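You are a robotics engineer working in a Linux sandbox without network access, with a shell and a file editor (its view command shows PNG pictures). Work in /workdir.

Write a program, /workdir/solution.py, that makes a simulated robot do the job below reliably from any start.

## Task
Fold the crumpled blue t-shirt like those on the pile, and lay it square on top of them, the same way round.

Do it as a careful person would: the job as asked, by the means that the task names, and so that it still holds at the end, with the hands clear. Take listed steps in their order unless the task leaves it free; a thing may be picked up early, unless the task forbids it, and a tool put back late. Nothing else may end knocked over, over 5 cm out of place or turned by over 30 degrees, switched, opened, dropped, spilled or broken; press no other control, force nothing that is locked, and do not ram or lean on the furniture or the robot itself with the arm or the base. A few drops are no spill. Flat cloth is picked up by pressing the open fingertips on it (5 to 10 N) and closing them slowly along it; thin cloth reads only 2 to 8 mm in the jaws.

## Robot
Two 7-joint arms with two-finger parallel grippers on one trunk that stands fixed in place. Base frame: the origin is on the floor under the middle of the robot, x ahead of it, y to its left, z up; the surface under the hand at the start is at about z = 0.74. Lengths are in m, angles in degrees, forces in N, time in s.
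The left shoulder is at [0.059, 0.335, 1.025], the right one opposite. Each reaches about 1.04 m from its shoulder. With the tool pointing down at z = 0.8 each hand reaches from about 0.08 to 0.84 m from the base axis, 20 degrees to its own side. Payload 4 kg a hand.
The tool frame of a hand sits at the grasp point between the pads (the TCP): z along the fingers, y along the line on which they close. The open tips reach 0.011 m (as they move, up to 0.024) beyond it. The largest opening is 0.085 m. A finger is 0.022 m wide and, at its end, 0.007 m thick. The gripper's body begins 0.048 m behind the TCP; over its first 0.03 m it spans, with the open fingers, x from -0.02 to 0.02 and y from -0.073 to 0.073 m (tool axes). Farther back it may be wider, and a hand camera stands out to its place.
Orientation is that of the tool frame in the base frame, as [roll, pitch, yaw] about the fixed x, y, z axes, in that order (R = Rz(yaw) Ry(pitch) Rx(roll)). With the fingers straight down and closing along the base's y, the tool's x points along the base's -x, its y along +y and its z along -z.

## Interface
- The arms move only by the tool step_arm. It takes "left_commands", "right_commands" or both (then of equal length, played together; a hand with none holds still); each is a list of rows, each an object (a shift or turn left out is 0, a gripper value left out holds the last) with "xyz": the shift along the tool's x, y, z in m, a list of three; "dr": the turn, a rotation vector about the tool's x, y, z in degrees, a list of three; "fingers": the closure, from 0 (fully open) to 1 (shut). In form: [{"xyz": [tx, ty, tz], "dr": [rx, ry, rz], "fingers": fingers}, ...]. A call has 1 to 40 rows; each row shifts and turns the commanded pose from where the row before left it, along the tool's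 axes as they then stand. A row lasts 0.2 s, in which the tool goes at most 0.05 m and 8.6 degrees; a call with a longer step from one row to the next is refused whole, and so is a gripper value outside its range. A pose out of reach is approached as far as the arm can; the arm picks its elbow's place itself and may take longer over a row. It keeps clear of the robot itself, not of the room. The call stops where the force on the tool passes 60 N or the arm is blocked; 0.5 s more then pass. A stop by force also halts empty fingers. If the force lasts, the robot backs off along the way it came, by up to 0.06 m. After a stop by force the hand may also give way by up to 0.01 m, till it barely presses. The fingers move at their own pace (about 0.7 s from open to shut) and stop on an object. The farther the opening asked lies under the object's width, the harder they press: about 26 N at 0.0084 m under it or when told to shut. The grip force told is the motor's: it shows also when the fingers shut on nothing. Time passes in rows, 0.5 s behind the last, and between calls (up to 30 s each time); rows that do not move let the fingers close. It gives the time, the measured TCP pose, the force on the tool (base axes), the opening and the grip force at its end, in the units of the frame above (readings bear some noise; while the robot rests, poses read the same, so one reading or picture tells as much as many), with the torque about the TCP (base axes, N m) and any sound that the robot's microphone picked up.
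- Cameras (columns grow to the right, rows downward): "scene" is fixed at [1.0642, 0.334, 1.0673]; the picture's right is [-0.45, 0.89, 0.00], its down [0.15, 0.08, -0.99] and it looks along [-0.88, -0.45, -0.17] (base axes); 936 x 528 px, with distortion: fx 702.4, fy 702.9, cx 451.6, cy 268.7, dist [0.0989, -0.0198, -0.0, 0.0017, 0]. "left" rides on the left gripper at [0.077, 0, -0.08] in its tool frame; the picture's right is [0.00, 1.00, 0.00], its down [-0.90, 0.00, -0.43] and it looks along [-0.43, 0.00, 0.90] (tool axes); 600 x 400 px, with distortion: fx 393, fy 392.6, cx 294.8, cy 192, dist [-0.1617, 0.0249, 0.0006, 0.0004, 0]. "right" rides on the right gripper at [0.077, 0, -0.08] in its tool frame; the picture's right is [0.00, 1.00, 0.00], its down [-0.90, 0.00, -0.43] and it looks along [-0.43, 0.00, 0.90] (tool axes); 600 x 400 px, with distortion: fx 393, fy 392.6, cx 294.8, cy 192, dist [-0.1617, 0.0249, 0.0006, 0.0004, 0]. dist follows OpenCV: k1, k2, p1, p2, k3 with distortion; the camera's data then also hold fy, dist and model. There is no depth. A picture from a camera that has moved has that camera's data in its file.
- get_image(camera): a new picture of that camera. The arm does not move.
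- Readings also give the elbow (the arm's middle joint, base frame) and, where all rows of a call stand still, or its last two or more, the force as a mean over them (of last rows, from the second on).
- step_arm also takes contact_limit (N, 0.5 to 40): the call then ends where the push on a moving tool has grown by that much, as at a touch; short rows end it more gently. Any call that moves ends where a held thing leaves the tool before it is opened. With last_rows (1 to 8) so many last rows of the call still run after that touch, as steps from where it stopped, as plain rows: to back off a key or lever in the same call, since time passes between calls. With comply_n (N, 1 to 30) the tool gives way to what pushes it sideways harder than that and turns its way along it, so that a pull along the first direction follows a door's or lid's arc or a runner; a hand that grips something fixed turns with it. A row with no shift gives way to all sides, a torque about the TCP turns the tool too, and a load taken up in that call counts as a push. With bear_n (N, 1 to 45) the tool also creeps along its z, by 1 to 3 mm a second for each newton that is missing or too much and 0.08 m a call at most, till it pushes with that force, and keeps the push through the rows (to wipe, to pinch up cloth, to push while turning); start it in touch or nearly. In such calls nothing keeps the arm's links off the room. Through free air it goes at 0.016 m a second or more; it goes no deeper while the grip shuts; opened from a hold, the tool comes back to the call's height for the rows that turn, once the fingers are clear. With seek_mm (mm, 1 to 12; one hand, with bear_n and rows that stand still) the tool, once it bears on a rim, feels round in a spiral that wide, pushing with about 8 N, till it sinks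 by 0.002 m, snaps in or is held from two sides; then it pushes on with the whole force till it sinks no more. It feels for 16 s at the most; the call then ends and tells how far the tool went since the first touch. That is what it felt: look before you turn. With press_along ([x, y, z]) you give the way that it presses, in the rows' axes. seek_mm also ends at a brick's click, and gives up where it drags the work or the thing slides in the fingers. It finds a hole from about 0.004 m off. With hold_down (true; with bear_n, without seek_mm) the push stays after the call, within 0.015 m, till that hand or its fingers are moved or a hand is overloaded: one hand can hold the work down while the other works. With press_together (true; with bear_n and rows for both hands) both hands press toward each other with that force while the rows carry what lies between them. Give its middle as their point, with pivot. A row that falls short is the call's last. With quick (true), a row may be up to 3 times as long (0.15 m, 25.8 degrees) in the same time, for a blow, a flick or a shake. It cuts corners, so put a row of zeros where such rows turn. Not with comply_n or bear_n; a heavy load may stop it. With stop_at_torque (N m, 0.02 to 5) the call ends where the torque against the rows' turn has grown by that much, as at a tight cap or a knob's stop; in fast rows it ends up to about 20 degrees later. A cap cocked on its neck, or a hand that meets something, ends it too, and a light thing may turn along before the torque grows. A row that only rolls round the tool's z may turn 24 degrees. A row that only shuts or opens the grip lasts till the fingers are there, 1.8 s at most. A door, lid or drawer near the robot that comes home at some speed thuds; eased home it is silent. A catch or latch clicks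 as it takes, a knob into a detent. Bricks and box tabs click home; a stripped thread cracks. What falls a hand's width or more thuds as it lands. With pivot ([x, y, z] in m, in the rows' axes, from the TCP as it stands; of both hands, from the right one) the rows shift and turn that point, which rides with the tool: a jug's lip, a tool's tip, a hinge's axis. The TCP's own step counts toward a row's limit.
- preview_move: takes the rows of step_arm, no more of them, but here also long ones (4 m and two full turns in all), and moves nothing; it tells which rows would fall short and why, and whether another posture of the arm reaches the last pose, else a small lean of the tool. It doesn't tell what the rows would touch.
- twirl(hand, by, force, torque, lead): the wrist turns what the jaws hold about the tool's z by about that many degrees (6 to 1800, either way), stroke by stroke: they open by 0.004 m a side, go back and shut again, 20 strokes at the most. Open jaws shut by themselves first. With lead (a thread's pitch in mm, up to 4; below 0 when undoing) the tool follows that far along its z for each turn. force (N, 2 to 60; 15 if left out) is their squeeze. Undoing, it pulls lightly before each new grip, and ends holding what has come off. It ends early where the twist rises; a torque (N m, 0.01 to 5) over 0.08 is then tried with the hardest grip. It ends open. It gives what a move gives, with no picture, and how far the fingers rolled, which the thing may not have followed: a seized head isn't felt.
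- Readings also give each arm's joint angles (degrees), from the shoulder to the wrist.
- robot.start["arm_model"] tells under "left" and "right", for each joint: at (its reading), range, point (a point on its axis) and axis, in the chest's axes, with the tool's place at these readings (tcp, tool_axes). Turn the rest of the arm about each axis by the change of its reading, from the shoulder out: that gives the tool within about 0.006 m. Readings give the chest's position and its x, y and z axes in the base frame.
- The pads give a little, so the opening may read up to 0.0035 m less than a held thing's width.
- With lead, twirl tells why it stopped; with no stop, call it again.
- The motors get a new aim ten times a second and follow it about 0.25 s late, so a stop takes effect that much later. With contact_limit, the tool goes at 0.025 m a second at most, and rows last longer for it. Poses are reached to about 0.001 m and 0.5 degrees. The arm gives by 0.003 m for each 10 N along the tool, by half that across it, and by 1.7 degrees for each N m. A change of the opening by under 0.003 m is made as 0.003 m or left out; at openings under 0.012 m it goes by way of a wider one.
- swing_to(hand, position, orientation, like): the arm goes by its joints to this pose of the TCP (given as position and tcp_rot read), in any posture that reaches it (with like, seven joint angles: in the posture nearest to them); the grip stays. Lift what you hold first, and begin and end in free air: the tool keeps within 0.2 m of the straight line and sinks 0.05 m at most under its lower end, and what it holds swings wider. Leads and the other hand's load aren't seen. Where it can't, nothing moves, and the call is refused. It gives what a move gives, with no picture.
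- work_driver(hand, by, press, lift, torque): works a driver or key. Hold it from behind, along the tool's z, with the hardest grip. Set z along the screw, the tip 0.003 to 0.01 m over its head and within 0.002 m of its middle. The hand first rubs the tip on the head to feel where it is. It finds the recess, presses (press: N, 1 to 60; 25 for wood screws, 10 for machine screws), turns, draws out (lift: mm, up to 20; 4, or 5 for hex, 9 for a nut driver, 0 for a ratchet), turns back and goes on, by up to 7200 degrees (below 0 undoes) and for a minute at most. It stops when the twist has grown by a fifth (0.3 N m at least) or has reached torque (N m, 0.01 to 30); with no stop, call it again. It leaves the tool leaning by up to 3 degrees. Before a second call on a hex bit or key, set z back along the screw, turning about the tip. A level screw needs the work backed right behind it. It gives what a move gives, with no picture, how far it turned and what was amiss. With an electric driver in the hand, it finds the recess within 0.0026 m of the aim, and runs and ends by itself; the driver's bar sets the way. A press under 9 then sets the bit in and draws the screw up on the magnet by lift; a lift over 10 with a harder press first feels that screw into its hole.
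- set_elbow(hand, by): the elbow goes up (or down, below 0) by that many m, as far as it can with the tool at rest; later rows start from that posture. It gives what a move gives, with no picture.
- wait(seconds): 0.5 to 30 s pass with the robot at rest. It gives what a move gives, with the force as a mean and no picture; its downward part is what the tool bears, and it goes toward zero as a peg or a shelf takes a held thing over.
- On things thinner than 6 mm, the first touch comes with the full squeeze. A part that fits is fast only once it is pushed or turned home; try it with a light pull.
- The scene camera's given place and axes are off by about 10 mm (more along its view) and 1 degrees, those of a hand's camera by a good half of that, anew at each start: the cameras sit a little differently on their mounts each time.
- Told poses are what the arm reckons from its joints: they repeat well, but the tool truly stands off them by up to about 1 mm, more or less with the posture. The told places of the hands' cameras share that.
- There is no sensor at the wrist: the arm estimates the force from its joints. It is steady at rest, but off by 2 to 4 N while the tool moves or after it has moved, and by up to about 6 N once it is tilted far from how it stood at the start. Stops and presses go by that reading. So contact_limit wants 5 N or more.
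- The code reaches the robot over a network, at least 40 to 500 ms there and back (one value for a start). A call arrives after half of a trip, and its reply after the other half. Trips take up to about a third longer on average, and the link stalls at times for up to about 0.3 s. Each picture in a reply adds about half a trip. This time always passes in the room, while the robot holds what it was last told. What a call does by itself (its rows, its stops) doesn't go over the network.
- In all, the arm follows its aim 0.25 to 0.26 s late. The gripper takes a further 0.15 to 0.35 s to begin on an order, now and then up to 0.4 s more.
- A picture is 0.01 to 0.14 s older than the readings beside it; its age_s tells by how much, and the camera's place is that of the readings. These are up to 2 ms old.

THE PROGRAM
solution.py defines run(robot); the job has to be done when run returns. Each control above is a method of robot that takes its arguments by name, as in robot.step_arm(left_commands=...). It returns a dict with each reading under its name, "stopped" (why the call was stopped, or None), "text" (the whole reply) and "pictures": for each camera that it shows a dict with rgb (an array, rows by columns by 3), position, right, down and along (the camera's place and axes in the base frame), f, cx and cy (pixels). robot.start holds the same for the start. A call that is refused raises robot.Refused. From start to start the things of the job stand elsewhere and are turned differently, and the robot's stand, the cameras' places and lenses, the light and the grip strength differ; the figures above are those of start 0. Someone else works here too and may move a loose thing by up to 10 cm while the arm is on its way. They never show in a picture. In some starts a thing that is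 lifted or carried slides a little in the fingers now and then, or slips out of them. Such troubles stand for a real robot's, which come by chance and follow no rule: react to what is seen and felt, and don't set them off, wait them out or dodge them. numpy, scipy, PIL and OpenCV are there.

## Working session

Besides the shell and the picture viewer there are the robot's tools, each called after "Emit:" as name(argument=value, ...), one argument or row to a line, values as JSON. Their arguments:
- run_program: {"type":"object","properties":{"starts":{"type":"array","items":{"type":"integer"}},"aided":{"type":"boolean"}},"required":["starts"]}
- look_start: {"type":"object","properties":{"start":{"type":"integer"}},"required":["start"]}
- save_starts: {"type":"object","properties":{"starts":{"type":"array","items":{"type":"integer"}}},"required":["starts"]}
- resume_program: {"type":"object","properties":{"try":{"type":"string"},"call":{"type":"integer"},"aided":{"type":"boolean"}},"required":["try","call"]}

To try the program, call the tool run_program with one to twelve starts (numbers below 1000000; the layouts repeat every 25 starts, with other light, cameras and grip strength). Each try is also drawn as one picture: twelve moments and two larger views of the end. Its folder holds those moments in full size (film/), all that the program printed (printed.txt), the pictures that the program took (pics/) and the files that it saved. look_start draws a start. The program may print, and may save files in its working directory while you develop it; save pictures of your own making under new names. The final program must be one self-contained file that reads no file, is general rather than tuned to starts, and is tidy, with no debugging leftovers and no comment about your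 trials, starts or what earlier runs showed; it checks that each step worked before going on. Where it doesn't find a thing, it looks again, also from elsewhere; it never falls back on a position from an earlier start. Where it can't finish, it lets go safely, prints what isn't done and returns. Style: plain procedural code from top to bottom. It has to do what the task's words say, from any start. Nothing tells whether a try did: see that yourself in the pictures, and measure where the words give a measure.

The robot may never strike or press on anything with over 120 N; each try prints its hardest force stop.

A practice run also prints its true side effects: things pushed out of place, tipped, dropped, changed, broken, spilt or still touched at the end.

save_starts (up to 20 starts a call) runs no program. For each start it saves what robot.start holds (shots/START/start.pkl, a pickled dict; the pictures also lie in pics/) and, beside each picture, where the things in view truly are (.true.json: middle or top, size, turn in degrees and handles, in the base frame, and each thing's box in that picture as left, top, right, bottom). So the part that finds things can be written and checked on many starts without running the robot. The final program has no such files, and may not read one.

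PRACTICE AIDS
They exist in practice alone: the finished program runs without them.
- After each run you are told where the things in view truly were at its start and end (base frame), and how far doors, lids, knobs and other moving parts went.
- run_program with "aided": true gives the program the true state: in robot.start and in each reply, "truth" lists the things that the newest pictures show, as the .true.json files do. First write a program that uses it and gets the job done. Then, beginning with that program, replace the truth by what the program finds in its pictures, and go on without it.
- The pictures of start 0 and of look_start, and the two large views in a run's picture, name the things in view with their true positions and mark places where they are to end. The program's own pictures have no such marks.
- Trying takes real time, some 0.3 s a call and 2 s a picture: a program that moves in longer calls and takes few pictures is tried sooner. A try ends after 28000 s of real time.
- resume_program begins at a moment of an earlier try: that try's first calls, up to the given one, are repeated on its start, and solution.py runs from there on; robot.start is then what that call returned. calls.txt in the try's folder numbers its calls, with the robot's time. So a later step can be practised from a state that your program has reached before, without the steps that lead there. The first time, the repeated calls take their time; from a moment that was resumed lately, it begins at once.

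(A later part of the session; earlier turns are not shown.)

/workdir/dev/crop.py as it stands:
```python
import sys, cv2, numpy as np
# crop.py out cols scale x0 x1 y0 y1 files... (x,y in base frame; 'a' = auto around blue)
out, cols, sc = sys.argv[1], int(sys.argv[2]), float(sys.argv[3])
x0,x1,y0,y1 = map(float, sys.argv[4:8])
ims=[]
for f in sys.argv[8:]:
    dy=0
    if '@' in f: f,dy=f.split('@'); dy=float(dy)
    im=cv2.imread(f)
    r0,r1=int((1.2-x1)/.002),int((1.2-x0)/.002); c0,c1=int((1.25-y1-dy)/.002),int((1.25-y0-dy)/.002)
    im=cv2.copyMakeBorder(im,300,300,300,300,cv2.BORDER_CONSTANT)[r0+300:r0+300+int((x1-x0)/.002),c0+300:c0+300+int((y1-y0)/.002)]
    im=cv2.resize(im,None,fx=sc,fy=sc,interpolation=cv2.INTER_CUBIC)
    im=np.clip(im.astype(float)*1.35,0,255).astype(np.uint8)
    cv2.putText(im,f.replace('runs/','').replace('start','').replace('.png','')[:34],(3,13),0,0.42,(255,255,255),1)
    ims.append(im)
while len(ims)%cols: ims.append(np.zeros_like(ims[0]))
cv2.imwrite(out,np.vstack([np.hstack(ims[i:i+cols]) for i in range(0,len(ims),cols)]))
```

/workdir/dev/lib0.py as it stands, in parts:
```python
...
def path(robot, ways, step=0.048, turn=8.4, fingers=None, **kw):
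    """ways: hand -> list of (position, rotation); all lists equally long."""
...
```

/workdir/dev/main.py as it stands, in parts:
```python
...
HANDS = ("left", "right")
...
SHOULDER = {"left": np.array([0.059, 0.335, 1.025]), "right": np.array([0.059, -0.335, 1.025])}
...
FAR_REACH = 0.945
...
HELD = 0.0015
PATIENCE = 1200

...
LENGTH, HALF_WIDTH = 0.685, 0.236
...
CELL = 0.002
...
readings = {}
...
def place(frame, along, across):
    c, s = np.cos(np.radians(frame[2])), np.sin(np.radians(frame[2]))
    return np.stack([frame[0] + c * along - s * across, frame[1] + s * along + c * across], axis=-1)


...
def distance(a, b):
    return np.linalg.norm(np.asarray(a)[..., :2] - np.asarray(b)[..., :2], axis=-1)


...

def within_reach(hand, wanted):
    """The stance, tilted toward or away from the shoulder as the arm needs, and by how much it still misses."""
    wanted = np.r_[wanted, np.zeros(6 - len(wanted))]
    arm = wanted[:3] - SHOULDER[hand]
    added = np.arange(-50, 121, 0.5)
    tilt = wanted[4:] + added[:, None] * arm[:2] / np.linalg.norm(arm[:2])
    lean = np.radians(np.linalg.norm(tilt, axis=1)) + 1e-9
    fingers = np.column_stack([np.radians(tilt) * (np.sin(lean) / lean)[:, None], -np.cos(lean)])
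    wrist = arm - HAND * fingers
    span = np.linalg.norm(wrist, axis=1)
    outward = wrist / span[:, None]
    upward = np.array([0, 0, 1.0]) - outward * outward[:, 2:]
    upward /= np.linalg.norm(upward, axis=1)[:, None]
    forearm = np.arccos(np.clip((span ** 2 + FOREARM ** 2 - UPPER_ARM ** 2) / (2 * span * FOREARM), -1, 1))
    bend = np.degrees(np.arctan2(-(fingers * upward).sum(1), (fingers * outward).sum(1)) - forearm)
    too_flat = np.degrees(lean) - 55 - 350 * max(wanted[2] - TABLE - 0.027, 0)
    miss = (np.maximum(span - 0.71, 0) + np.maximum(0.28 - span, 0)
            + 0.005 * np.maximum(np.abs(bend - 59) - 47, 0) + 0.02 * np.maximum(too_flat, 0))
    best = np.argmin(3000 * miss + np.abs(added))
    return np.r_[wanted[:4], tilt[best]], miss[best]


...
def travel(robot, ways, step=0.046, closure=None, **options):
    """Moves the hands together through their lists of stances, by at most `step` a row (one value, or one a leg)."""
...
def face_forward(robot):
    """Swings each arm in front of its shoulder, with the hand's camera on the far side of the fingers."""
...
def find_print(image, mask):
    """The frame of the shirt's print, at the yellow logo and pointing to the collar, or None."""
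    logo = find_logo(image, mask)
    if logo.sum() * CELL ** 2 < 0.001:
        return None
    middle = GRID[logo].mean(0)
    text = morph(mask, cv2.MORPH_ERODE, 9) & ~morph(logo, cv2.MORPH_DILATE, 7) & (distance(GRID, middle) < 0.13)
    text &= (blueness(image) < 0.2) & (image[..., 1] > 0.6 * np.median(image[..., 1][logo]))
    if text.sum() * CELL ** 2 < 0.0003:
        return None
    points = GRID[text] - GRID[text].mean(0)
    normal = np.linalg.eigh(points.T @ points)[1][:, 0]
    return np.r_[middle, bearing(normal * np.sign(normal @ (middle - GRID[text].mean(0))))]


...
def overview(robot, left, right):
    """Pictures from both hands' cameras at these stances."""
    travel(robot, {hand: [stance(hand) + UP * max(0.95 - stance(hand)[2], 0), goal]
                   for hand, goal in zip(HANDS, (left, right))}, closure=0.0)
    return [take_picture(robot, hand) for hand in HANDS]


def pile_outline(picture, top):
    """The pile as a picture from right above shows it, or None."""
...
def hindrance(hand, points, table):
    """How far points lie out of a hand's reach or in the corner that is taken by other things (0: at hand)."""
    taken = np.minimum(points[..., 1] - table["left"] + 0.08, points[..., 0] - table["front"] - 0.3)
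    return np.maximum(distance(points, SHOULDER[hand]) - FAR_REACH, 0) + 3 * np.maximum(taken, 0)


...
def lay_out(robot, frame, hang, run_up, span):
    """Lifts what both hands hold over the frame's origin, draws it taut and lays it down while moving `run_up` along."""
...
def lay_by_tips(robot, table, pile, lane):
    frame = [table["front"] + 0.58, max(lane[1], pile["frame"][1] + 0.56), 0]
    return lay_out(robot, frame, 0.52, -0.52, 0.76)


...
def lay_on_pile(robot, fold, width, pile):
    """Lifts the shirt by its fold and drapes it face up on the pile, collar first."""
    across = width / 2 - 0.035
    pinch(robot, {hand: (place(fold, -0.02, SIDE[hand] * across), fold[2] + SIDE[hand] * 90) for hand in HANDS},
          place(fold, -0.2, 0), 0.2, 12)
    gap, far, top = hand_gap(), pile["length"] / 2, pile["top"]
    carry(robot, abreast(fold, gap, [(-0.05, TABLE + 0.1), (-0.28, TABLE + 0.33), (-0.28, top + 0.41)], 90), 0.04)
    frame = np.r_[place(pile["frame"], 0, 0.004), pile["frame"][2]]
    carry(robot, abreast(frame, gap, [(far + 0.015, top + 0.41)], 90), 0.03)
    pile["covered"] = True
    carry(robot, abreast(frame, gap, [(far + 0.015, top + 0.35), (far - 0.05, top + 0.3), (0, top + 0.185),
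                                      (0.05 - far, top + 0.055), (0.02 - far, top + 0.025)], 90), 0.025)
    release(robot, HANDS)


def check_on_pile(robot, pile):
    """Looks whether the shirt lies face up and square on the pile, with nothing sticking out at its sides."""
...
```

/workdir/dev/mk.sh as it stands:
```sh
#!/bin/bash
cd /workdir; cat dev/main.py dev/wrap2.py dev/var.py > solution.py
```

View /workdir/dev/m.png

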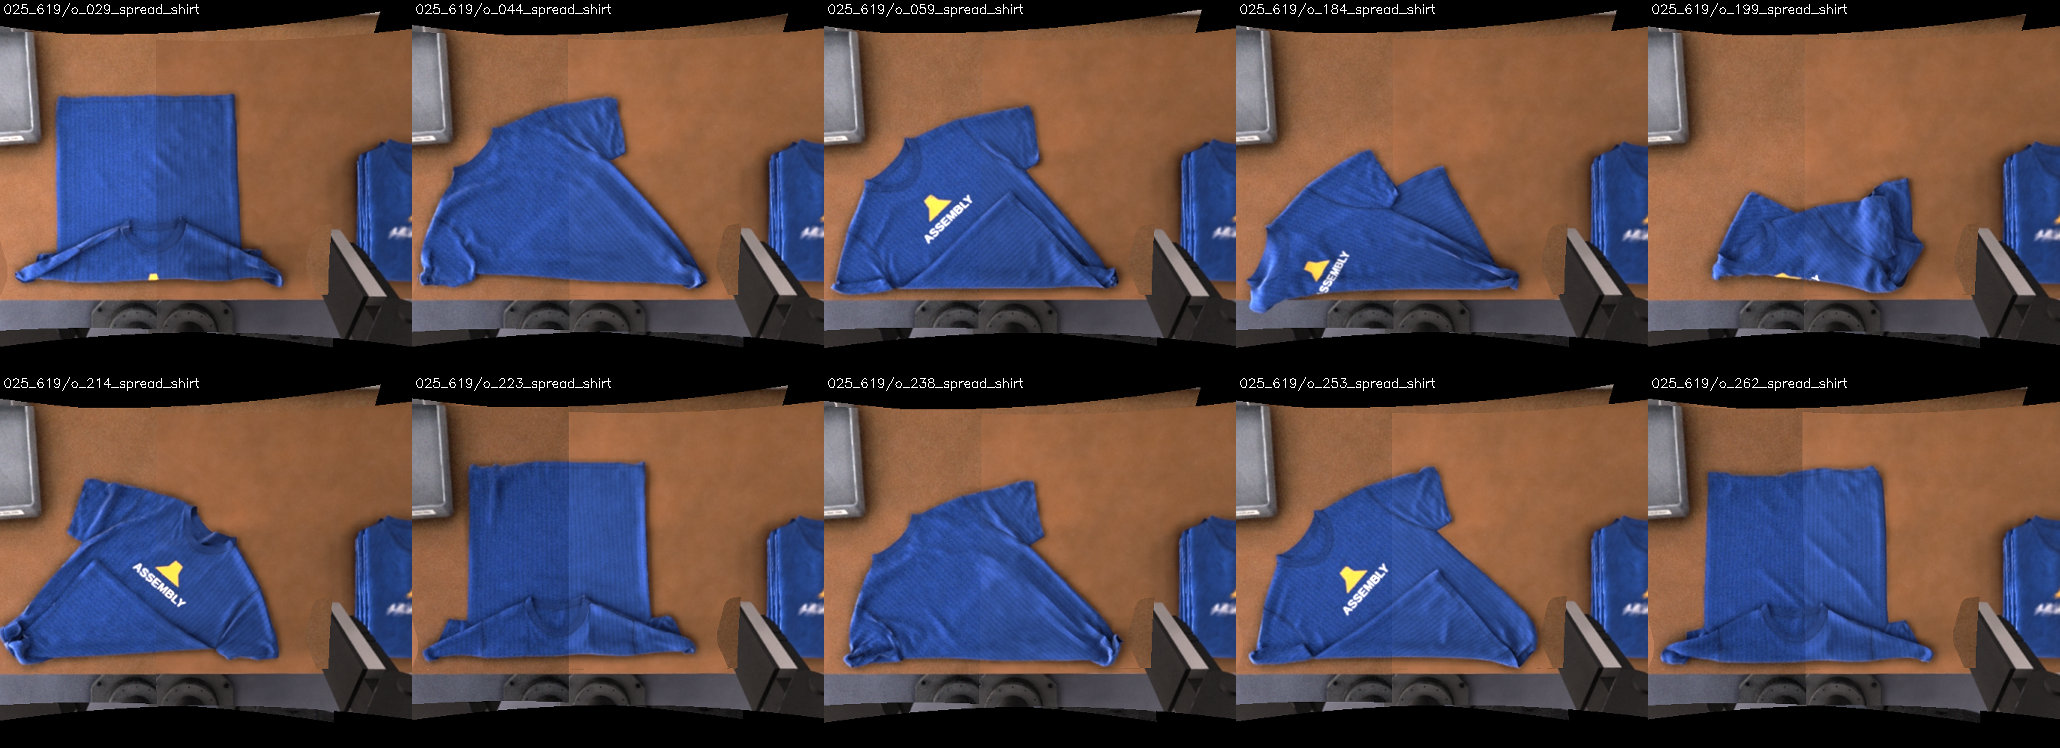

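```bash
cd /workdir && grep -v '^   #' runs/025_start619/log.txt | grep -E -A4 '^< survey|choose_lane|view (29|223|262|68) ' | cut -c1-330 | head -50; cat dev/t_rec.py
```

```text
< survey ({front: 0.350, back: 1.058, right: -1.048, left: 0.348}, {frame: [0.587, -0.639, 0.915], length: 0.357, width: 0.278, top: 0.789, logo: (-0.006, -0.002)})
< choose_lane ([0.32, 0.051, -4.0], 0.057)
< choose_lane ([0.32, -0.139, 0.0], 0.099)
< shift_for_lane 0.000
< choose_lane ([0.32, 0.051, -4.0], 0.057)
> slide_pile t=26 call 11 0.000
  view 14 spread_shirt [[0.548, -0.182, 0.742], [0.625, -0.25, 0.741], [0.683, -0.086, 0.741], [0.475, -0.247, 0.741]] [0.604, -0.107, 0.742] 0.16 0.843
< hem_frame None
< find_collar None
--
  view 29 spread_shirt [[0.89, 0.293, 0.742], [0.895, -0.178, 0.745], [0.419, -0.296, 0.742], [0.405, 0.379, 0.759]] [0.557, 0.044, 0.746] 0.72 0.77
< hem_frame [0.21, 0.047, 1.386]
< find_collar None
> take_two_tips t=100 call 29
> pinch t=106 call 30 {left: ([0.404, -0.288], -20)} [0.637, 0.057] 0.400
--
  view 68 spread_shirt [[0.908, 0.275, 0.748], [0.904, -0.191, 0.742], [0.418, -0.294, 0.757], [0.403, 0.4, 0.762]] [0.532, 0.059, 0.746] 0.75 0.772
< hem_frame [0.219, 0.06, -1.548]
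> pinch t=251 call 68 {left: ([0.886, 0.258], 0), right: ([0.883, -0.168], 0)} [0.635, 0.048]
> lay_out t=264 call 70 0.640 0.665 0.472
< lay_out [0.963, -0.215]
--
  view 223 spread_shirt [[0.906, 0.291, 0.742], [0.911, -0.172, 0.754], [0.436, -0.296, 0.754], [0.421, 0.405, 0.757]] [0.543, 0.057, 0.746] 0.74 0.769
< hem_frame [0.228, 0.055, 0.785]
< unflatness 0.256
< find_collar None
> take_two_tips t=785 call 223
--
  view 262 spread_shirt [[0.889, 0.287, 0.743], [0.886, -0.167, 0.748], [0.417, -0.298, 0.761], [0.412, 0.406, 0.755]] [0.521, 0.059, 0.746] 0.73 0.771
< hem_frame [0.205, 0.059, -0.239]
< find_collar None
> take_two_tips t=940 call 262
> pinch t=945 call 263 {left: ([0.402, -0.288], -20)} [0.622, 0.055] 0.400
import sys,glob,re,cv2,numpy as np
sys.path.insert(0,'dev'); import main as M
for d in sorted(glob.glob('runs/%s_*'%sys.argv[1])):
    log=open(d+'/log.txt').read()
    m=re.search(r'< survey \(\{front: ([\d.]+).*?frame: (\[.*?\])',log)
    if not m: continue
    table={'front':float(m[1])}; pf=eval(m[2])
    for f in sorted(glob.glob(d+'/o_*spread_shirt.png')):
        n=int(f.split('o_')[1][:3]); t=re.search(r'view %d spread_shirt (\[\[.*\]\]) (\[.*?\]) ([\d.]+)'%n,log)
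        im=cv2.imread(f)[:,:,::-1].astype(np.float32); neck=np.array(eval(t[2]))
        lab,k=M.ndimage.label(M.cloth_mask(im)); 
        ys=[(M.GRID[lab==i].mean(0)[1],i) for i in range(1,k+1) if (lab==i).sum()>3000]
        mask=lab==max(ys)[1]; P=M.outline(mask)
        c=M.find_collar(P); h=M.hem_frame(P)
        print(d[-3:],n,'open',t[3],'logo',int(M.find_logo(im,mask).sum()),'collar',None if c is None else (round(float(M.distance(M.place(c,0.022,0),neck)),3),int(c[2])),'hem',None if h is None else (np.round(h,2).tolist(),round(M.unflatness(P,h,table),3)))
```

```bash
cd /workdir && grep -v '^   #' runs/025_start609/log.txt | grep -E -A3 '^< survey|view (86|95|190|199) ' | cut -c1-230 | head -40; grep -v '^   #' runs/025_start643/log.txt | grep -E -A3 '^< survey|view (123|132) ' | cut -c1-230; grep 'choose_lane' runs/025_start609/log.txt runs/025_start643/log.txt| cut -c1-120; python3 dev/crop.py dev/m.png 5 0.75 0.1 1.1 -0.35 0.75 runs/025_start609/o_0{32,41,86,95}_spread* runs/025_start609/o_{190,199,208}_spread*  runs/025_start643/o_123_spread_shirt.png@-0.25 runs/025_start643/o_132_spread_shirt.png@-0.25
```

```text
< survey ({front: 0.202, back: 0.964, right: -0.852, left: 0.546}, {frame: [0.436, -0.441, 1.007], length: 0.357, width: 0.276, top: 0.793, logo: (-0.006, 0.000)})
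< choose_lane ([0.202, 0.249, -8.0], 0.008)
< choose_lane ([0.242, -0.001, 0.0], 0.000)
< shift_for_lane 0.000
--
  view 86 spread_shirt [[0.917, 0.384, 0.742], [0.836, -0.073, 0.749], [0.306, 0.01, 0.741], [0.364, 0.456, 0.742]] [0.219, 0.227, 0.749] 0.92 0.776
< hem_frame [0.208, 0.256, -9.011]
< unflatness 0.025
> pinch t=293 call 86 {left: ([0.352, 0.483], 0), right: ([0.269, -0.019], 0)} [0.551, 0.198] 0.400
--
  view 95 spread_shirt [[0.824, 0.488, 0.742], [0.814, 0.02, 0.746], [0.338, -0.006, 0.741], [0.277, 0.506, 0.741]] [0.275, 0.228, 0.742] 0.86 0.781
< hem_frame [0.133, 0.248, 0.68]
< unflatness 0.073
< find_collar None
--
  view 190 spread_shirt [[0.917, 0.365, 0.742], [0.807, -0.005, 0.742], [0.324, 0.038, 0.741], [0.424, 0.425, 0.741]] [0.268, 0.302, 0.742] 0.79 0.773
< hem_frame [0.222, 0.268, -9.385]
< unflatness 0.037
> pinch t=694 call 190 {left: ([0.401, 0.467], 0), right: ([0.297, 0.029], 0)} [0.577, 0.211] 0.400
--
  view 199 spread_shirt [[0.808, 0.456, 0.742], [0.821, 0.007, 0.743], [0.291, -0.025, 0.741], [0.313, 0.511, 0.741]] [0.286, 0.261, 0.742] 0.83 0.78
< hem_frame [0.137, 0.27, -2.258]
< unflatness 0.073
> pinch t=724 call 199 {left: ([0.788, 0.447], 0), right: ([0.801, 0.031], 0)} [0.518, 0.252]
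< survey ({front: 0.250, back: 1.012, right: -0.998, left: 0.398}, {frame: [0.485, -0.589, 0.977], length: 0.356, width: 0.276, top: 0.793, logo: (-0.006, 0.000)})
< choose_lane ([0.25, 0.011, 0.0], 0.001)
< choose_lane ([0.27, -0.089, 0.0], 0.011)
< shift_for_lane 0.000
--
  view 123 spread_shirt [[0.817, -0.22, 0.747], [0.755, 0.163, 0.745], [0.354, 0.326, 0.741], [0.298, -0.285, 0.764]] [0.341, 0.085, 0.746] 0.76 0.776
< hem_frame [0.135, 0.08, -7.736]
> pinch t=383 call 123 {left: ([0.761, 0.183], 0), right: ([0.798, -0.211], 0)} [0.527, 0.021]
> lay_out t=396 call 125 0.640 0.665 0.472
--
  view 132 spread_shirt [[0.935, -0.214, 0.762], [0.928, 0.205, 0.751], [0.435, 0.24, 0.747], [0.378, -0.201, 0.741]] [0.288, 0.065, 0.742] 0.87 0.773
< hem_frame [0.263, 0.06, -4.182]
> take_two_tips t=417 call 132
> pinch t=421 call 133 {left: ([0.382, -0.214], -20)} [0.624, 0.033] 0.400
runs/025_start609/log.txt:< choose_lane ([0.202, 0.249, -8.0], 0.008)
runs/025_start609/log.txt:< choose_lane ([0.242, -0.001, 0.0], 0.000)
runs/025_start609/log.txt:< choose_lane ([0.202, 0.249, -8.0], 0.008)
runs/025_start643/log.txt:< choose_lane ([0.25, 0.011, 0.0], 0.001)
runs/025_start643/log.txt:< choose_lane ([0.27, -0.089, 0.0], 0.011)
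runs/025_start643/log.txt:< choose_lane ([0.25, 0.011, 0.0], 0.001)
```

View /workdir/dev/m.png

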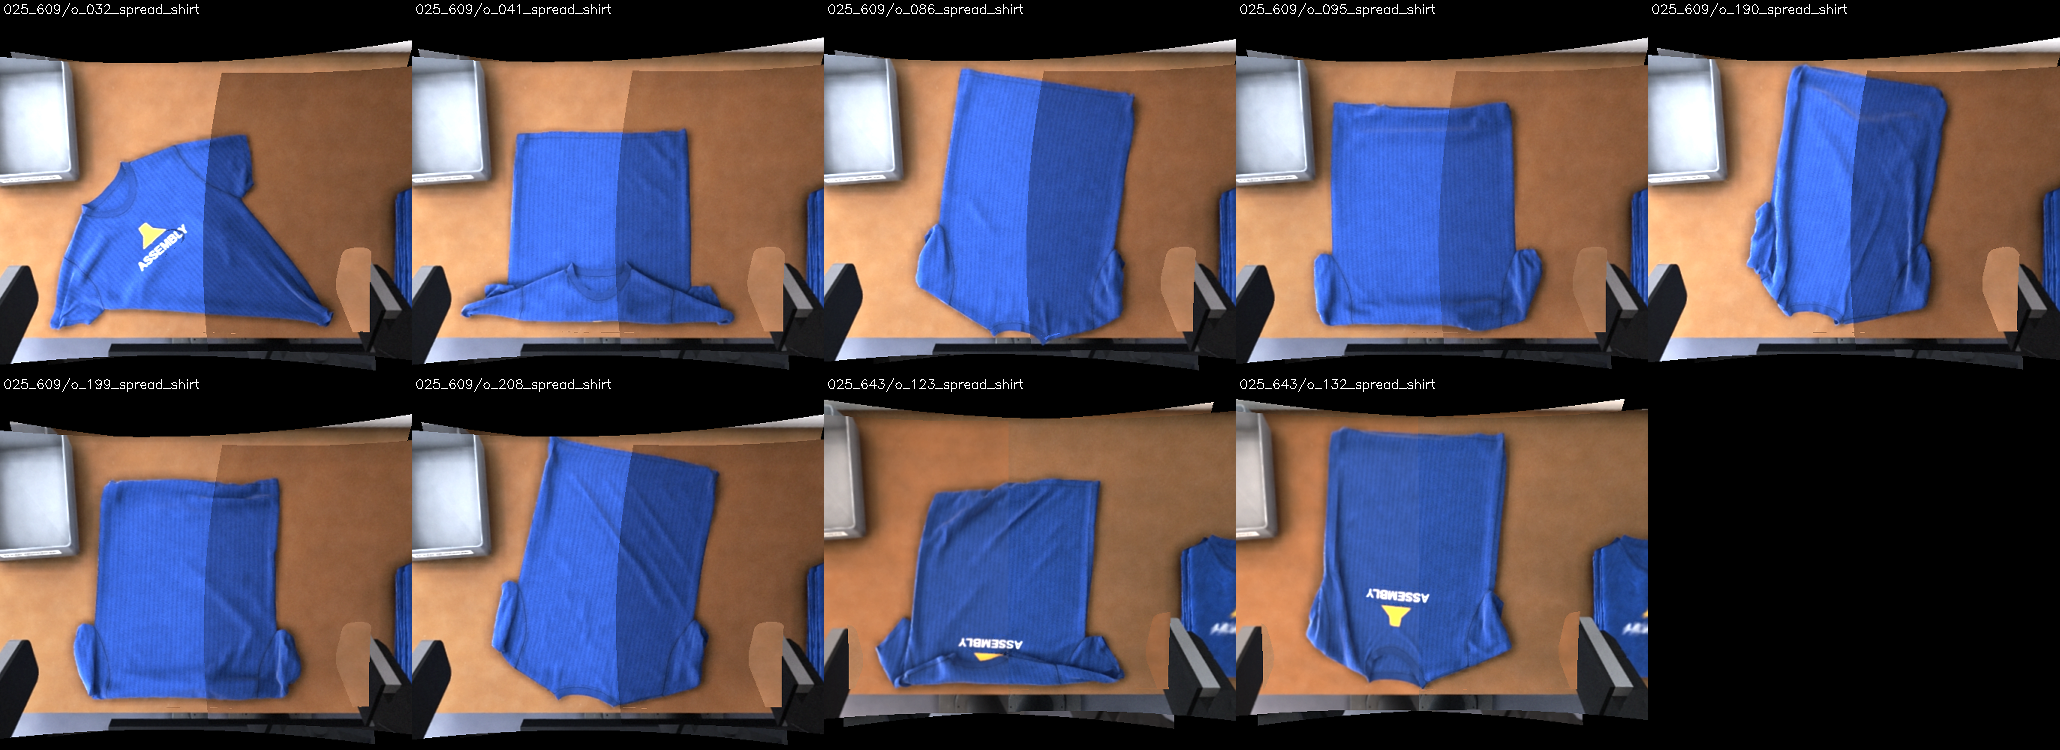

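```bash
cd /workdir && cat > dev/final.py <<'E'
import sys,glob,re,cv2,numpy as np
sys.path.insert(0,'dev'); import main as M
ims=[]
for run in sys.argv[1:]:
  for d in sorted(glob.glob('runs/%s*'%run)):
    L=open(d+'/log.txt').read().split('\n'); fr=None; n=0
    fs=sorted(glob.glob(d+'/o_*check_on_pile.png')); k=0
    for i,l in enumerate(L):
        m=re.search(r'frame: (\[.*?\]), length',l)
        if m: fr=eval(m[1])
        if l.startswith('  verdict') and k<len(fs):
            im=cv2.imread(fs[k]); k+=1
            r,c=int((1.2-fr[0])/.002),int((1.25-fr[1])/.002)
            im=cv2.copyMakeBorder(im,300,300,300,300,cv2.BORDER_CONSTANT)[r+300-125:r+300+115,c+300-105:c+300+105]
            im=np.clip(cv2.resize(im,None,fx=1.6,fy=1.6,interpolation=cv2.INTER_CUBIC)*1.35,0,255).astype(np.uint8)
            P=M.place([0,0,fr[2]],np.array([1,1,-1,-1])*0.186,np.array([1,-1,-1,1])*0.143)
            cv2.polylines(im,[np.int32(np.c_[105-P[:,1]/.002,125-P[:,0]/.002]*1.6)],True,(0,255,0),1)
            cv2.putText(im,d.split('/')[1].replace('start','')+' '+' '.join(l.split()[2:4])+' b'+l.split()[7],(3,13),0,0.45,(255,255,255),1); ims.append(im)
cols=6
while len(ims)%cols: ims.append(np.zeros_like(ims[0]))
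cv2.imwrite('dev/m.png',np.vstack([np.hstack(ims[i:i+cols]) for i in range(0,len(ims),cols)]))
E
python3 dev/final.py 025
```

```text
(no output)
```

View /workdir/dev/m.png

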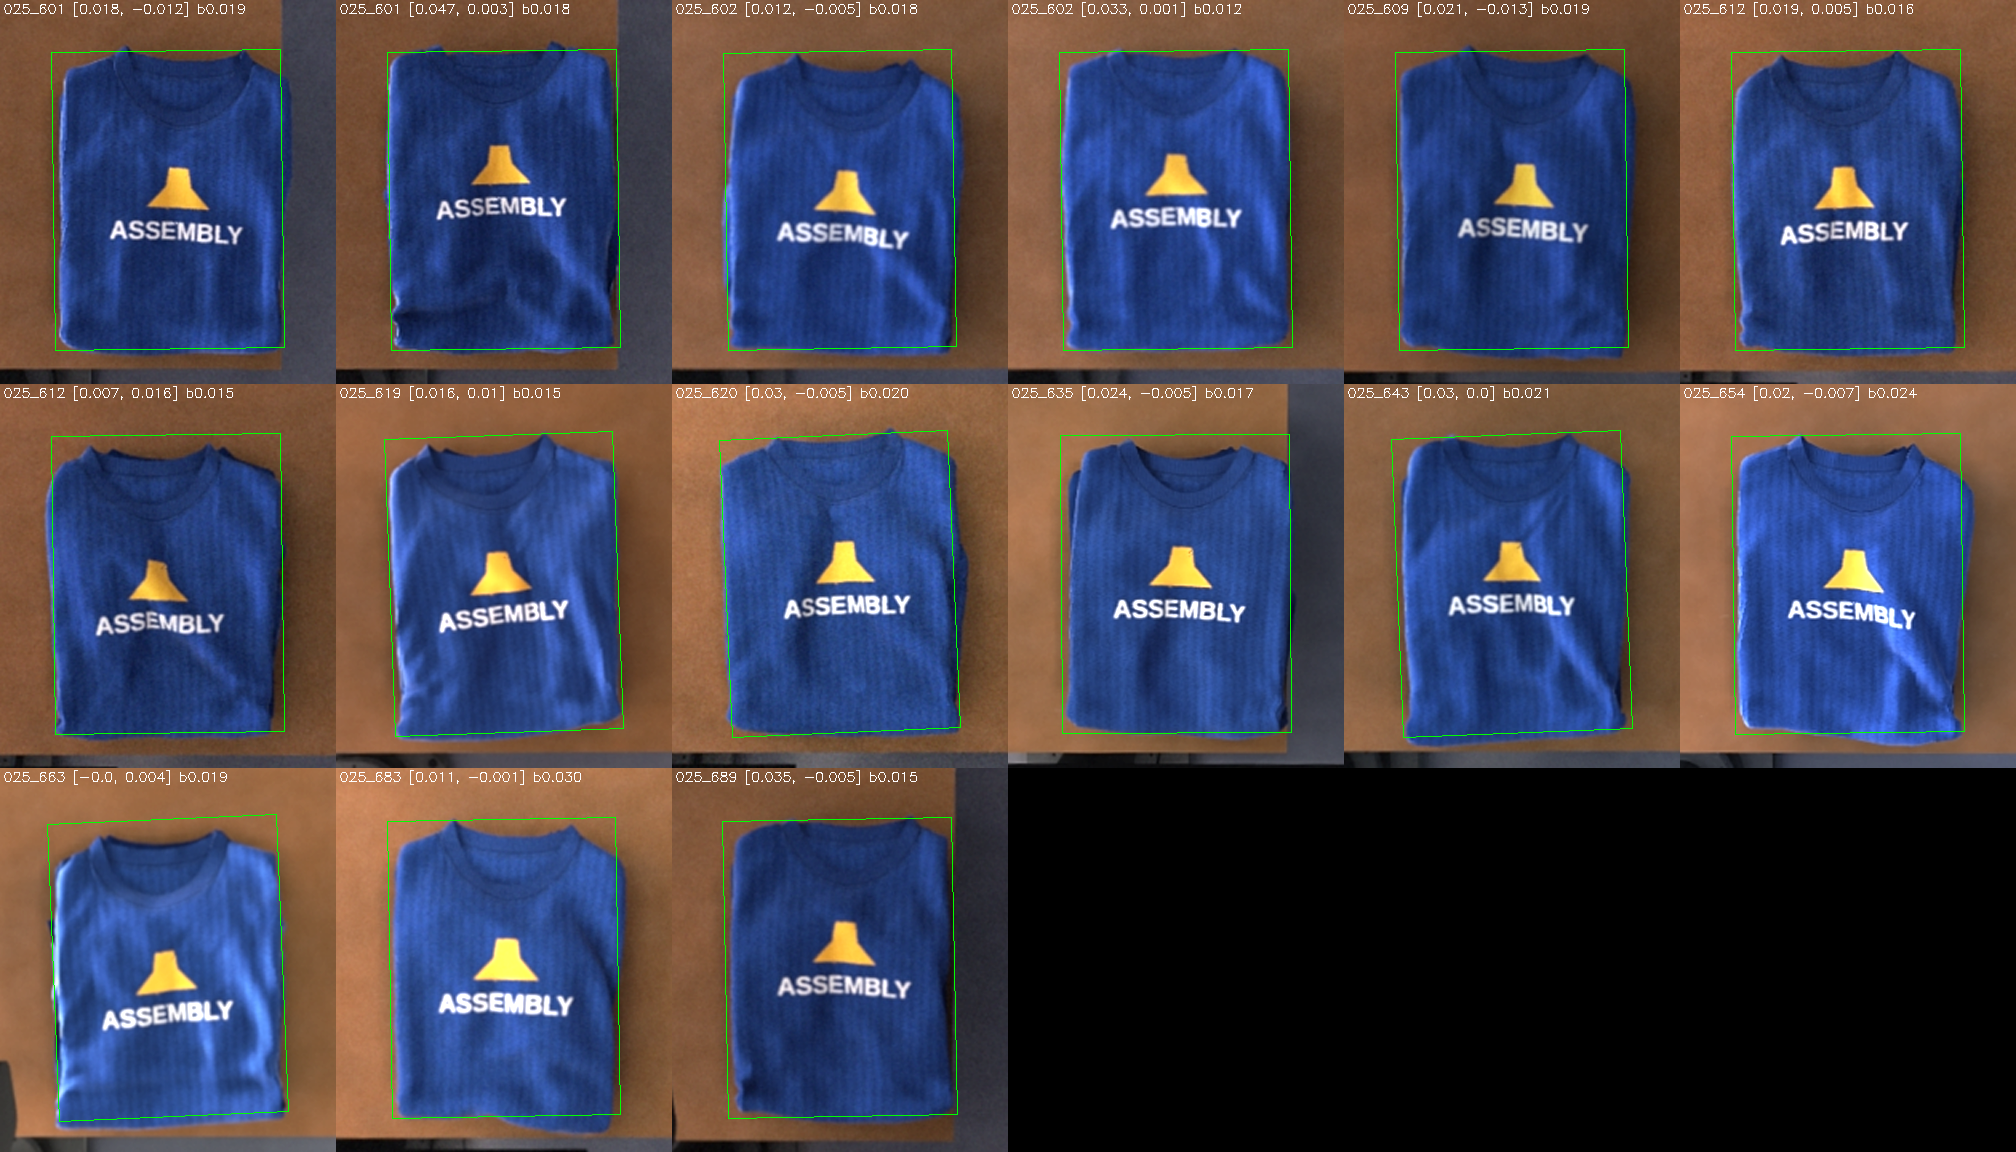

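```bash
cd /workdir && cat > dev/t_reg.py <<'E'
import sys,glob,re,numpy as np
rows=[]
for run in sys.argv[1:]:
  for d in sorted(glob.glob('runs/%s*'%run)):
    L=open(d+'/log.txt').read().split('\n'); fr=None
    for i,l in enumerate(L):
        m=re.search(r'frame: (\[.*?\]), length',l)
        if m and 'pile_outline' in l: fr=eval(m[1])
        if l.startswith('  edges'):
            e=np.array(eval(l[l.index('[['):l.index(']]')+2])); ln=eval(l[l.index('len')+4:])
        if l.startswith('< find_fold'): ff=eval(l[12:])
        if l.startswith('> lay_on_pile'): fr0=fr; st=[]; on=True
        if l.startswith('   #') and 'st' in dir() and ' l p' in l and ' r p' in l: st.append(l)
        if l.startswith('  truth'): tr=eval(l[8:])
        if l.startswith('  verdict'):
            lg=eval(l[l.index('['):l.index(']')+1]); turn=float(l.split('turn')[1].split()[0]); b=float(l.split('beyond')[1].split()[0])
            ed=[eval(x) for x in re.findall(r'\[[^\]]*\]',l)[1:]]
            sh=[t for t in tr if t[0].startswith('works')][0]; pl=[t for t in tr if not t[0].startswith('works')]
            pc=pl[-1][1] if pl else None
            tl=re.findall(r' ([lr]) p\[[^\]]*\]\[([^\]]*)\] F\[[^\]]*\] w([\d.]+)',st[3])
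            print(d[5:8],d[-3:],'len',ln,'w %.3f'%ff[1],'ang %5.1f'%ff[0][2],'pile %.2f %.2f %.1f'%tuple(fr0),'| logo %6.3f %6.3f'%tuple(lg),'turn %4.1f'%turn,'b %.3f'%b,'far mid %6.3f'%((ed[0][-2]-ed[1][-2])/2),'neck',np.round(np.subtract(sh[6][:2],fr0[:2]),3).tolist(),'top',sh[5],[t[1] for t in tl][0])
E
python3 dev/t_reg.py 025
```

```text
025 601 len [0.365, 0.364, 0.359] w 0.280 ang  -5.2 pile 0.48 -0.44 0.8 | logo  0.018 -0.012 turn -3.2 b 0.019 far mid -0.010 neck [0.18, -0.018] top 0.839 90, 41, -44
025 601 len [0.377, 0.383, 0.379] w 0.285 ang  -4.4 pile 0.48 -0.44 0.7 | logo  0.047  0.003 turn  0.9 b 0.018 far mid  0.006 neck [0.19, 0.014] top 0.844 91, 41, -44
025 602 len [0.363, 0.362, 0.357] w 0.285 ang  -4.8 pile 0.49 -0.39 1.0 | logo  0.012 -0.005 turn -4.6 b 0.018 far mid -0.007 neck [0.166, -0.013] top 0.836 91, 38, -38
025 602 len [0.37, 0.373, 0.374] w 0.276 ang  -1.9 pile 0.49 -0.39 0.9 | logo  0.033  0.001 turn -0.3 b 0.012 far mid  0.000 neck [0.184, 0.001] top 0.837 91, 38, -38
025 609 len [0.373, 0.371, 0.364] w 0.282 ang -11.2 pile 0.44 -0.44 0.9 | logo  0.021 -0.013 turn -3.7 b 0.019 far mid -0.006 neck [0.178, -0.016] top 0.838 91, 35, -41
025 612 len [0.365, 0.363, 0.355] w 0.270 ang   0.1 pile 0.43 -0.54 0.7 | logo  0.019  0.005 turn  1.7 b 0.016 far mid  0.001 neck [0.172, 0.013] top 0.838 91, 41, -56
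025 612 len [0.361, 0.365, 0.356] w 0.280 ang   1.4 pile 0.43 -0.54 0.8 | logo  0.007  0.016 turn -0.1 b 0.015 far mid  0.006 neck [0.161, 0.026] top 0.842 91, 41, -55
025 619 len [0.349, 0.356, 0.356] w 0.280 ang  -1.5 pile 0.58 -0.39 2.1 | logo  0.016  0.010 turn  4.7 b 0.015 far mid -0.001 neck [0.164, 0.024] top 0.84 92, 49, -42
025 620 len [0.368, 0.363, 0.358] w 0.288 ang   1.5 pile 0.43 -0.53 2.5 | logo  0.030 -0.005 turn -0.1 b 0.020 far mid -0.001 neck [0.184, 0.013] top 0.839 92, 38, -52
025 635 len [0.362, 0.361, 0.355] w 0.273 ang  -6.2 pile 0.44 -0.20 0.4 | logo  0.024 -0.005 turn -2.2 b 0.017 far mid -0.007 neck [0.162, -0.008] top 0.838 90, 25, -19
025 643 len [0.371, 0.373, 0.376] w 0.274 ang   1.6 pile 0.48 -0.49 2.2 | logo  0.030  0.000 turn -2.0 b 0.021 far mid -0.005 neck [0.177, 0.002] top 0.842 92, 42, -50
025 654 len [0.374, 0.368, 0.355] w 0.283 ang  -4.0 pile 0.54 -0.44 0.7 | logo  0.020 -0.007 turn -5.7 b 0.024 far mid -0.009 neck [0.168, -0.009] top 0.842 91, 47, -47
025 663 len [0.356, 0.362, 0.361] w 0.283 ang   1.8 pile 0.53 -0.44 2.4 | logo -0.000  0.004 turn  3.2 b 0.019 far mid -0.001 neck [0.155, 0.011] top 0.836 92, 46, -46
025 683 len [0.369, 0.358, 0.353] w 0.279 ang  -4.7 pile 0.44 -0.34 1.0 | logo  0.011 -0.001 turn -2.2 b 0.030 far mid -0.006 neck [0.167, -0.007] top 0.841 91, 31, -31
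025 689 len [0.373, 0.371, 0.368] w 0.271 ang  -3.4 pile 0.49 -0.34 1.1 | logo  0.035 -0.005 turn -2.5 b 0.015 far mid  0.000 neck [0.183, -0.009] top 0.843 91, 36, -34
```

```bash
cd /workdir && for s in 602 663 683 689 654; do grep '^  truth' runs/025_start$s/log.txt | grep -n works | tail -1 | cut -c1-700; done; cat runs/025_start663/printed.txt | head -30 | cut -c1-400; ls runs/025_start663 | head -20
```

```text
5:  truth [('works ', [0.466, -0.388, 0.812], None, None, [[0.646, -0.522, 0.815], [0.659, -0.252, 0.798], [0.308, -0.255, 0.825], [0.308, -0.522, 0.813]], 0.837, [0.67, -0.388, 0.801])]
7:  truth [('works ', [0.495, -0.539, 0.812], None, None, [[0.677, -0.677, 0.806], [0.665, -0.406, 0.801], [0.339, -0.4, 0.828], [0.345, -0.678, 0.826]], 0.836, [0.686, -0.529, 0.801])]
4:  truth [('works ', [0.401, -0.339, 0.814], None, None, [[0.596, -0.214, 0.804], [0.254, -0.212, 0.828], [0.229, -0.468, 0.804], [0.579, -0.48, 0.803]], 0.841, [0.605, -0.348, 0.8])]
8:  truth [('works ', [0.466, -0.095, 0.814], None, None, [[0.656, -0.227, 0.805], [0.659, 0.034, 0.805], [0.315, 0.032, 0.822], [0.315, -0.222, 0.823]], 0.843, [0.672, -0.105, 0.801])]
3:  truth [('works ', [0.508, -0.445, 0.813], None, None, [[0.697, -0.304, 0.799], [0.36, -0.311, 0.815], [0.352, -0.581, 0.827], [0.658, -0.598, 0.795]], 0.842, [0.703, -0.449, 0.8])]
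calls.txt
film
film.png
log.txt
o_005_survey.png
o_008_survey.png
o_014_pile_outline.png
o_014_table_edges.png
o_017_spread_shirt.png
o_023_take_two_tips.png
o_032_spread_shirt.png
o_044_spread_shirt.png
o_050_take_two_tips.png
o_059_spread_shirt.png
o_068_spread_shirt.png
o_077_spread_shirt.png
o_081_fold_sleeve.png
o_088_fold_sleeve.png
o_094_fold_sides.png
o_107_fold_sides.png
```

```bash
cd /workdir && grep -n -B3 -A2 -i 'stopped\|blocked' runs/025_start*/log.txt | grep -i -B3 -A2 'force\|blocked' | cut -c1-330 | head -30; echo; grep -h -o "\['[^']*" runs/025_start*/log.txt | sed 's/[0-9.-]\+/N/g' | cut -c1-110 | sort | uniq -c | sort -rn | head -20
```

```text
runs/025_start601/log.txt-45-   #33 step_ t=95.5 dt=4.2 real=55 r p[0.526, -0.01, 0.745][10, 0, 1] F[0, 5, 8] w0.0045 q[21, 54, -23, 80, 24, 50, -41] 
runs/025_start601/log.txt-46-> lay_out t=96 call 33 0.520 -0.520 0.760
runs/025_start601/log.txt-47-   #34 step_ t=100.4 dt=4.9 real=64 l p[0.829, 0.316, 1.291][0, 49, -2] F[0, 0, -5] w0.0040 q[3, 33, 9, 30, -9, 66, 2] r p[0.831, -0.079, 1.282][0, 51, 16] F[0, 0, 0] w0.0040 q[10, 38, -25, 31, 23, 58, -25] 
runs/025_start601/log.txt:48:   #35 step_ t=107.6 dt=7.2 real=79 l p[0.829, 0.464, 1.29][0, 50, 7] F[0, -5, -1] w0.0045 q[-8, 34, 8, 32, -10, 63, 13] r p[0.829, -0.227, 1.288][0, 49, 9] F[0, 3, -1] w0.0045 q[-1, 35, -26, 31, 19, 64, -13] ["stopped in row 4 (left hand): the force on the tool changed by as much as was asked; the c
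runs/025_start601/log.txt-49-   #36 step_ t=112.3 dt=4.7 real=51 l p[0.309, 0.452, 0.758][0, 0, 0] F[1, -2, 0] w0.0040 q[-23, 28, 3, 137, -7, 13, 33] r p[0.31, -0.219, 0.759][0, 0, 0] F[1, 3, 0] w0.0040 q[13, 29, -13, 137, 27, 15, -52] 
runs/025_start601/log.txt-50-   #37 step_ t=115.3 dt=3.0 real=28 l p[0.311, 0.452, 0.818][0, 0, 0] F[-1, 0, -1] w0.0339 q[-20, 17, 6, 134, -4, 28, 30] r p[0.311, -0.219, 0.818][0, 0, 0] F[1, 0, 0] w0.0339 q[3, 19, -25, 133, 17, 29, -42] 
--
runs/025_start601/log.txt-57-   #42 step_ t=132.2 dt=7.0 real=78 l p[0.758, 0.281, 0.744][0, 1, -1] F[0, -6, 7] w0.0040 q[0, 70, -11, 37, 11, 72, -7] r p[0.739, -0.13, 0.744][0, 1, 0] F[0, 3, 8] w0.0061 q[8, 75, -36, 31, 35, 77, -27] 
runs/025_start601/log.txt-58-> lay_out t=132 call 42 0.640 0.665 0.472
runs/025_start601/log.txt-59-   #43 step_ t=138.0 dt=5.8 real=63 l p[0.277, 0.293, 1.405][-4, 39, -5] F[-1, 0, -1] w0.0040 q[-7, -24, -2, 60, -9, 105, 3] r p[0.249, -0.098, 1.404][-4, 22, 27] F[0, 0, -1] w0.0032 q[-11, -15, -22, 52, -29, 110, -34] 
runs/025_start601/log.txt:60:   #44 step_ t=140.6 dt=2.6 real=20 l p[0.277, 0.326, 1.409][-4, 39, -2] F[0, -3, -3] w0.0040 q[-6, -24, 1, 59, -6, 106, 8] r p[0.244, -0.127, 1.408][-4, 24, 27] F[1, 2, -1] w0.0032 q[-9, -17, -14, 54, -30, 111, -28] ["stopped in row 2 (left hand): the force on the tool changed by as much as was aske
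runs/025_start601/log.txt-61-   #45 step_ t=146.2 dt=5.6 real=59 l p[0.939, 0.272, 0.759][-3, 32, -2] F[-1, -2, -2] w0.0040 q[2, 75, -5, 31, 6, 41, -2] r p[0.908, -0.167, 0.759][-4, 28, 6] F[0, 2, 0] w0.0032 q[3, 77, -33, 31, 39, 48, -27] 
runs/025_start601/log.txt-62-   #46 step_ t=148.3 dt=2.1 real=12 l p[0.939, 0.273, 0.818][-3, 31, -2] F[-2, 0, -1] w0.0339 q[2, 71, -5, 28, 5, 48, -1] r p[0.908, -0.169, 0.819][-4, 28, 5] F[0, 0, 0] w0.0344 q[3, 73, -33, 29, 37, 53, -26] 
--
runs/025_start601/log.txt-161-   #119 step_ t=361.3 dt=7.0 real=86 r p[0.557, -0.068, 0.746][10, 1, 1] F[0, 3, 8] w0.0080 q[25, 51, -4, 81, 3, 46, -19] 
runs/025_start601/log.txt-162-> lay_out t=361 call 119 0.520 -0.520 0.760
runs/025_start601/log.txt-163-   #120 step_ t=365.7 dt=4.4 real=66 l p[0.831, 0.348, 1.29][0, 49, 1] F[-1, -1, -3] w0.0032 q[-2, 34, -4, 30, 3, 66, 0] r p[0.833, -0.114, 1.28][0, 51, 14] F[-1, -1, -2] w0.0056 q[15, 35, -1, 32, 1, 58, -15] 
runs/025_start601/log.txt:164:   #121 step_ t=372.6 dt=6.9 real=79 l p[0.83, 0.489, 1.291][0, 50, 9] F[-1, -3, -4] w0.0032 q[-13, 35, -4, 30, 2, 63, 11] r p[0.831, -0.254, 1.29][1, 50, 6] F[0, 4, -2] w0.0067 q[4, 33, -1, 31, 0, 64, -4] ["stopped in row 4 (right hand): the force on the tool changed by as much as was asked; the co
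runs/025_start601/log.txt-165-   #122 step_ t=377.4 dt=4.8 real=80 l p[0.308, 0.48, 0.757][0, 0, 0] F[0, -2, -1] w0.0032 q[-33, 29, -2, 135, 4, 15, 26] r p[0.308, -0.242, 0.76][0, -1, 0] F[1, 3, -2] w0.0064 q[17, 27, -1, 138, 2, 14, -22] 
runs/025_start601/log.txt-166-   #123 step_ t=380.5 dt=3.1 real=38 l p[0.309, 0.48, 0.817][0, 0, 0] F[1, 0, -2] w0.0339 q[-34, 19, -4, 131, 3, 29, 27] r p[0.308, -0.242, 0.819][0, -1, -1] F[0, 0, -1] w0.0344 q[17, 17, -2, 134, 1, 29, -21] 
--
runs/025_start601/log.txt-224-   #164 step_ t=536.7 dt=3.7 real=52 r p[0.528, 0.037, 0.745][11, 0, 1] F[0, 4, 8] w0.0045 q[16, 63, -45, 72, 45, 61, -56] 
runs/025_start601/log.txt-225-> lay_out t=537 call 164 0.520 -0.520 0.760
runs/025_start601/log.txt-226-   #165 step_ t=541.6 dt=4.9 real=79 l p[0.831, 0.291, 1.29][0, 49, -2] F[1, 0, -3] w0.0040 q[-6, 36, -33, 30, 28, 67, -11] r p[0.83, -0.059, 1.284][0, 52, 18] F[0, -1, -1] w0.0040 q[6, 41, -49, 32, 46, 60, -33] 
runs/025_start601/log.txt:227:   #166 step_ t=549.6 dt=8.0 real=96 l p[0.831, 0.464, 1.29][0, 50, 6] F[0, -1, 0] w0.0045 q[-21, 37, -36, 29, 28, 65, 2] r p[0.83, -0.23, 1.288][0, 49, 8] F[0, 2, -1] w0.0040 q[-7, 39, -52, 30, 43, 68, -19] ["stopped in row 5 (right hand): the force on the tool changed by as much as was asked; the 
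runs/025_start601/log.txt-228-   #167 step_ t=554.4 dt=4.8 real=63 l p[0.315, 0.455, 0.756][0, 1, 0] F[3, -1, 0] w0.0045 q[-42, 31, -21, 136, 41, 16, -15] r p[0.312, -0.218, 0.756][0, 0, 0] F[2, 1, -2] w0.0040 q[-1, 33, -33, 137, 54, 22, -80] 
runs/025_start601/log.txt-229-   #168 step_ t=556.5 dt=2.1 real=27 l p[0.313, 0.455, 0.815][0, 0, 0] F[1, 0, -3] w0.0344 q[-55, 23, -37, 132, 27, 30, -3] r p[0.311, -0.218, 0.816][0, 0, 0] F[1, 0, -1] w0.0339 q[-16, 26, -51, 133, 38, 34, -65] 
--
runs/025_start601/log.txt-237-   #173 step_ t=571.4 dt=4.2 real=53 l p[0.291, 0.466, 0.746][0, -1, -1] F[-1, -2, 8] w0.0019 q[-47, 33, -22, 137, 42, 17, -12] r p[0.701, 0.076, 0.746][32, 8, 5] F[-1, 3, 7] w0.0032 q[-140, -75, -138, 32, -43, 71, 14] 
runs/025_start601/log.txt-238-> lay_out t=571 call 173 0.520 -0.520 0.760

     87 ['stops so far: N, the hardest at N N
      3 ['right hand out of reach, approached as far as the arm can: row N (row N: joint N at its end (N is at the sho
      2 ['stopped in row N (right hand): the held thing left the tool; the commanded pose is now the measured one
      2 ['left hand out of reach, approached as far as the arm can: row N (row N: joint N at its end (N is at the shou
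      1 ['stopped in row N (left hand): the held thing left the tool; the commanded pose is now the measured one
      1 ['left hand out of reach, approached as far as the arm can: row N (row N: joint N, N at its end (N is at the s
```

```bash
cd /workdir && grep -n -m1 -B5 'stops so far' runs/025_start619/log.txt | cut -c1-300; grep -l 'stops so far' runs/02[345]*/log.txt; echo; grep -n -B4 'held thing left' runs/025_start609/log.txt | cut -c1-300 | head -12; grep -c 'held thing left' runs/02[2345]*/log.txt | grep -v ':0'
```

```text
254-< find_collar [0.487, 0.381, 251.053]
255-> take_two_tips t=634 call 184
256-   #185 step_ t=639.0 dt=4.7 real=3 r p[0.42, -0.499, 1.099][0, 0, 0] F[0, -1, 0] w0.0851 q[-40, 12, -19, 79, 4, 89, 21] 
257-> pinch t=639 call 185 {left: ([0.339, 0.4], -20)} [0.516, 0.084] 0.400
258-   #186 step_ t=643.0 dt=4.0 real=7 l p[0.338, 0.402, 0.75][-20, 0, 0] F[0, 0, 0] w0.0513 q[-31, 33, -23, 135, 43, 18, -9] 
259:   #187 step_ t=645.5 dt=2.5 real=21 l p[0.337, 0.403, 0.742][-20, 0, 0] F[-2, -1, 1] w0.0030 q[-29, 34, -20, 135, 45, 16, -11] ['stops so far: 1, the hardest at 60 N', 'stopped in row 6 (left hand): the force on the tool passed its limit at 60 N (the readings are from after the stop); the comma
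runs/024_start445/log.txt
runs/025_start619/log.txt

runs/023_start306/log.txt:1
runs/023_start335/log.txt:1
runs/023_start341/log.txt:1
runs/023_start369/log.txt:1
runs/023_start389/log.txt:2
runs/025_start601/log.txt:1
runs/025_start620/log.txt:1
runs/025_start635/log.txt:1
```

```bash
cd /workdir && cp dev/main.py dev/main_025.py && python3 - <<'E'
s=open('dev/main.py').read()
def rep(a,b):
    global s
    assert s.count(a)==1,a
    s=s.replace(a,b)
rep('''                   for hand, goal in zip(HANDS, (left, right))}, closure=0.0)
    return [take_picture''','''                   for hand, goal in zip(HANDS, (left, right))}, closure=0.0)
    if any(wound_up(hand) for hand in HANDS):
        face_forward(robot)
        travel(robot, {"left": [left], "right": [right]}, closure=0.0)
    return [take_picture''')
rep('''def within_reach(hand, wanted):''','''def wound_up(hand):
    """Whether the shoulder has crept so far round that it may soon come to its end."""
    joints = readings[hand + "_joint angles"]
    return abs(joints[0]) > 80 or abs(joints[2]) > 45


def within_reach(hand, wanted):''')
rep('''    frame = [table["front"] + 0.58, max(lane[1], pile["frame"][1] + 0.56), 0]
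    return lay_out(robot, frame, 0.52, -0.52, 0.76)''','''    y = max(min(lane[1], table["left"] - HALF_WIDTH - 0.11), pile["frame"][1] + 0.56)
    return lay_out(robot, [table["front"] + 0.58, y, 0], 0.52, -0.52, 0.76)''')
rep('''    if logo.sum() * CELL ** 2 < 0.001:''','''    if logo.sum() * CELL ** 2 < 0.0003:''')
rep('''    """How far points lie out of a hand's reach or in the corner that is taken by other things (0: at hand)."""
    taken = np.minimum(points[..., 1] - table["left"] + 0.08, points[..., 0] - table["front"] - 0.3)
    return np.maximum(distance(points, SHOULDER[hand]) - FAR_REACH, 0) + 3 * np.maximum(taken, 0)''',
'''    """How far points lie out of a hand's reach, off the table or in the corner taken by other things (0: at hand)."""
    depth = points[..., 0] - table["front"]
    barred = np.maximum(np.minimum(points[..., 1] - table["left"] + 0.08, depth - 0.3), 0.015 - depth)
    return np.maximum(distance(points, SHOULDER[hand]) - FAR_REACH, 0) + 3 * np.maximum(barred, 0)''')
rep('(0.05 - far, top + 0.055), (0.02 - far, top + 0.025)]','(0.053 - far, top + 0.055), (0.023 - far, top + 0.025)]')
rep('PATIENCE = 1200','PATIENCE = 1800')
open('dev/main.py','w').write(s)
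E
cp dev/var.py dev/var_forced.py; cat > dev/var.py <<'E'
def _variant(n):
    global PATIENCE
    PATIENCE = 700
E
bash dev/mk.sh; python3 dev/mock2.py 0 19 2>&1 | tail -5 | cut -c1-200
```

```text
< choose_lane ([0.32, -0.14, 0.0], 0.100)
< shift_for_lane 0.000
< choose_lane ([0.32, -0.01, 0.0], 0.057)
< shift_for_reach 0.261
The shirt lies folded on the pile.
```

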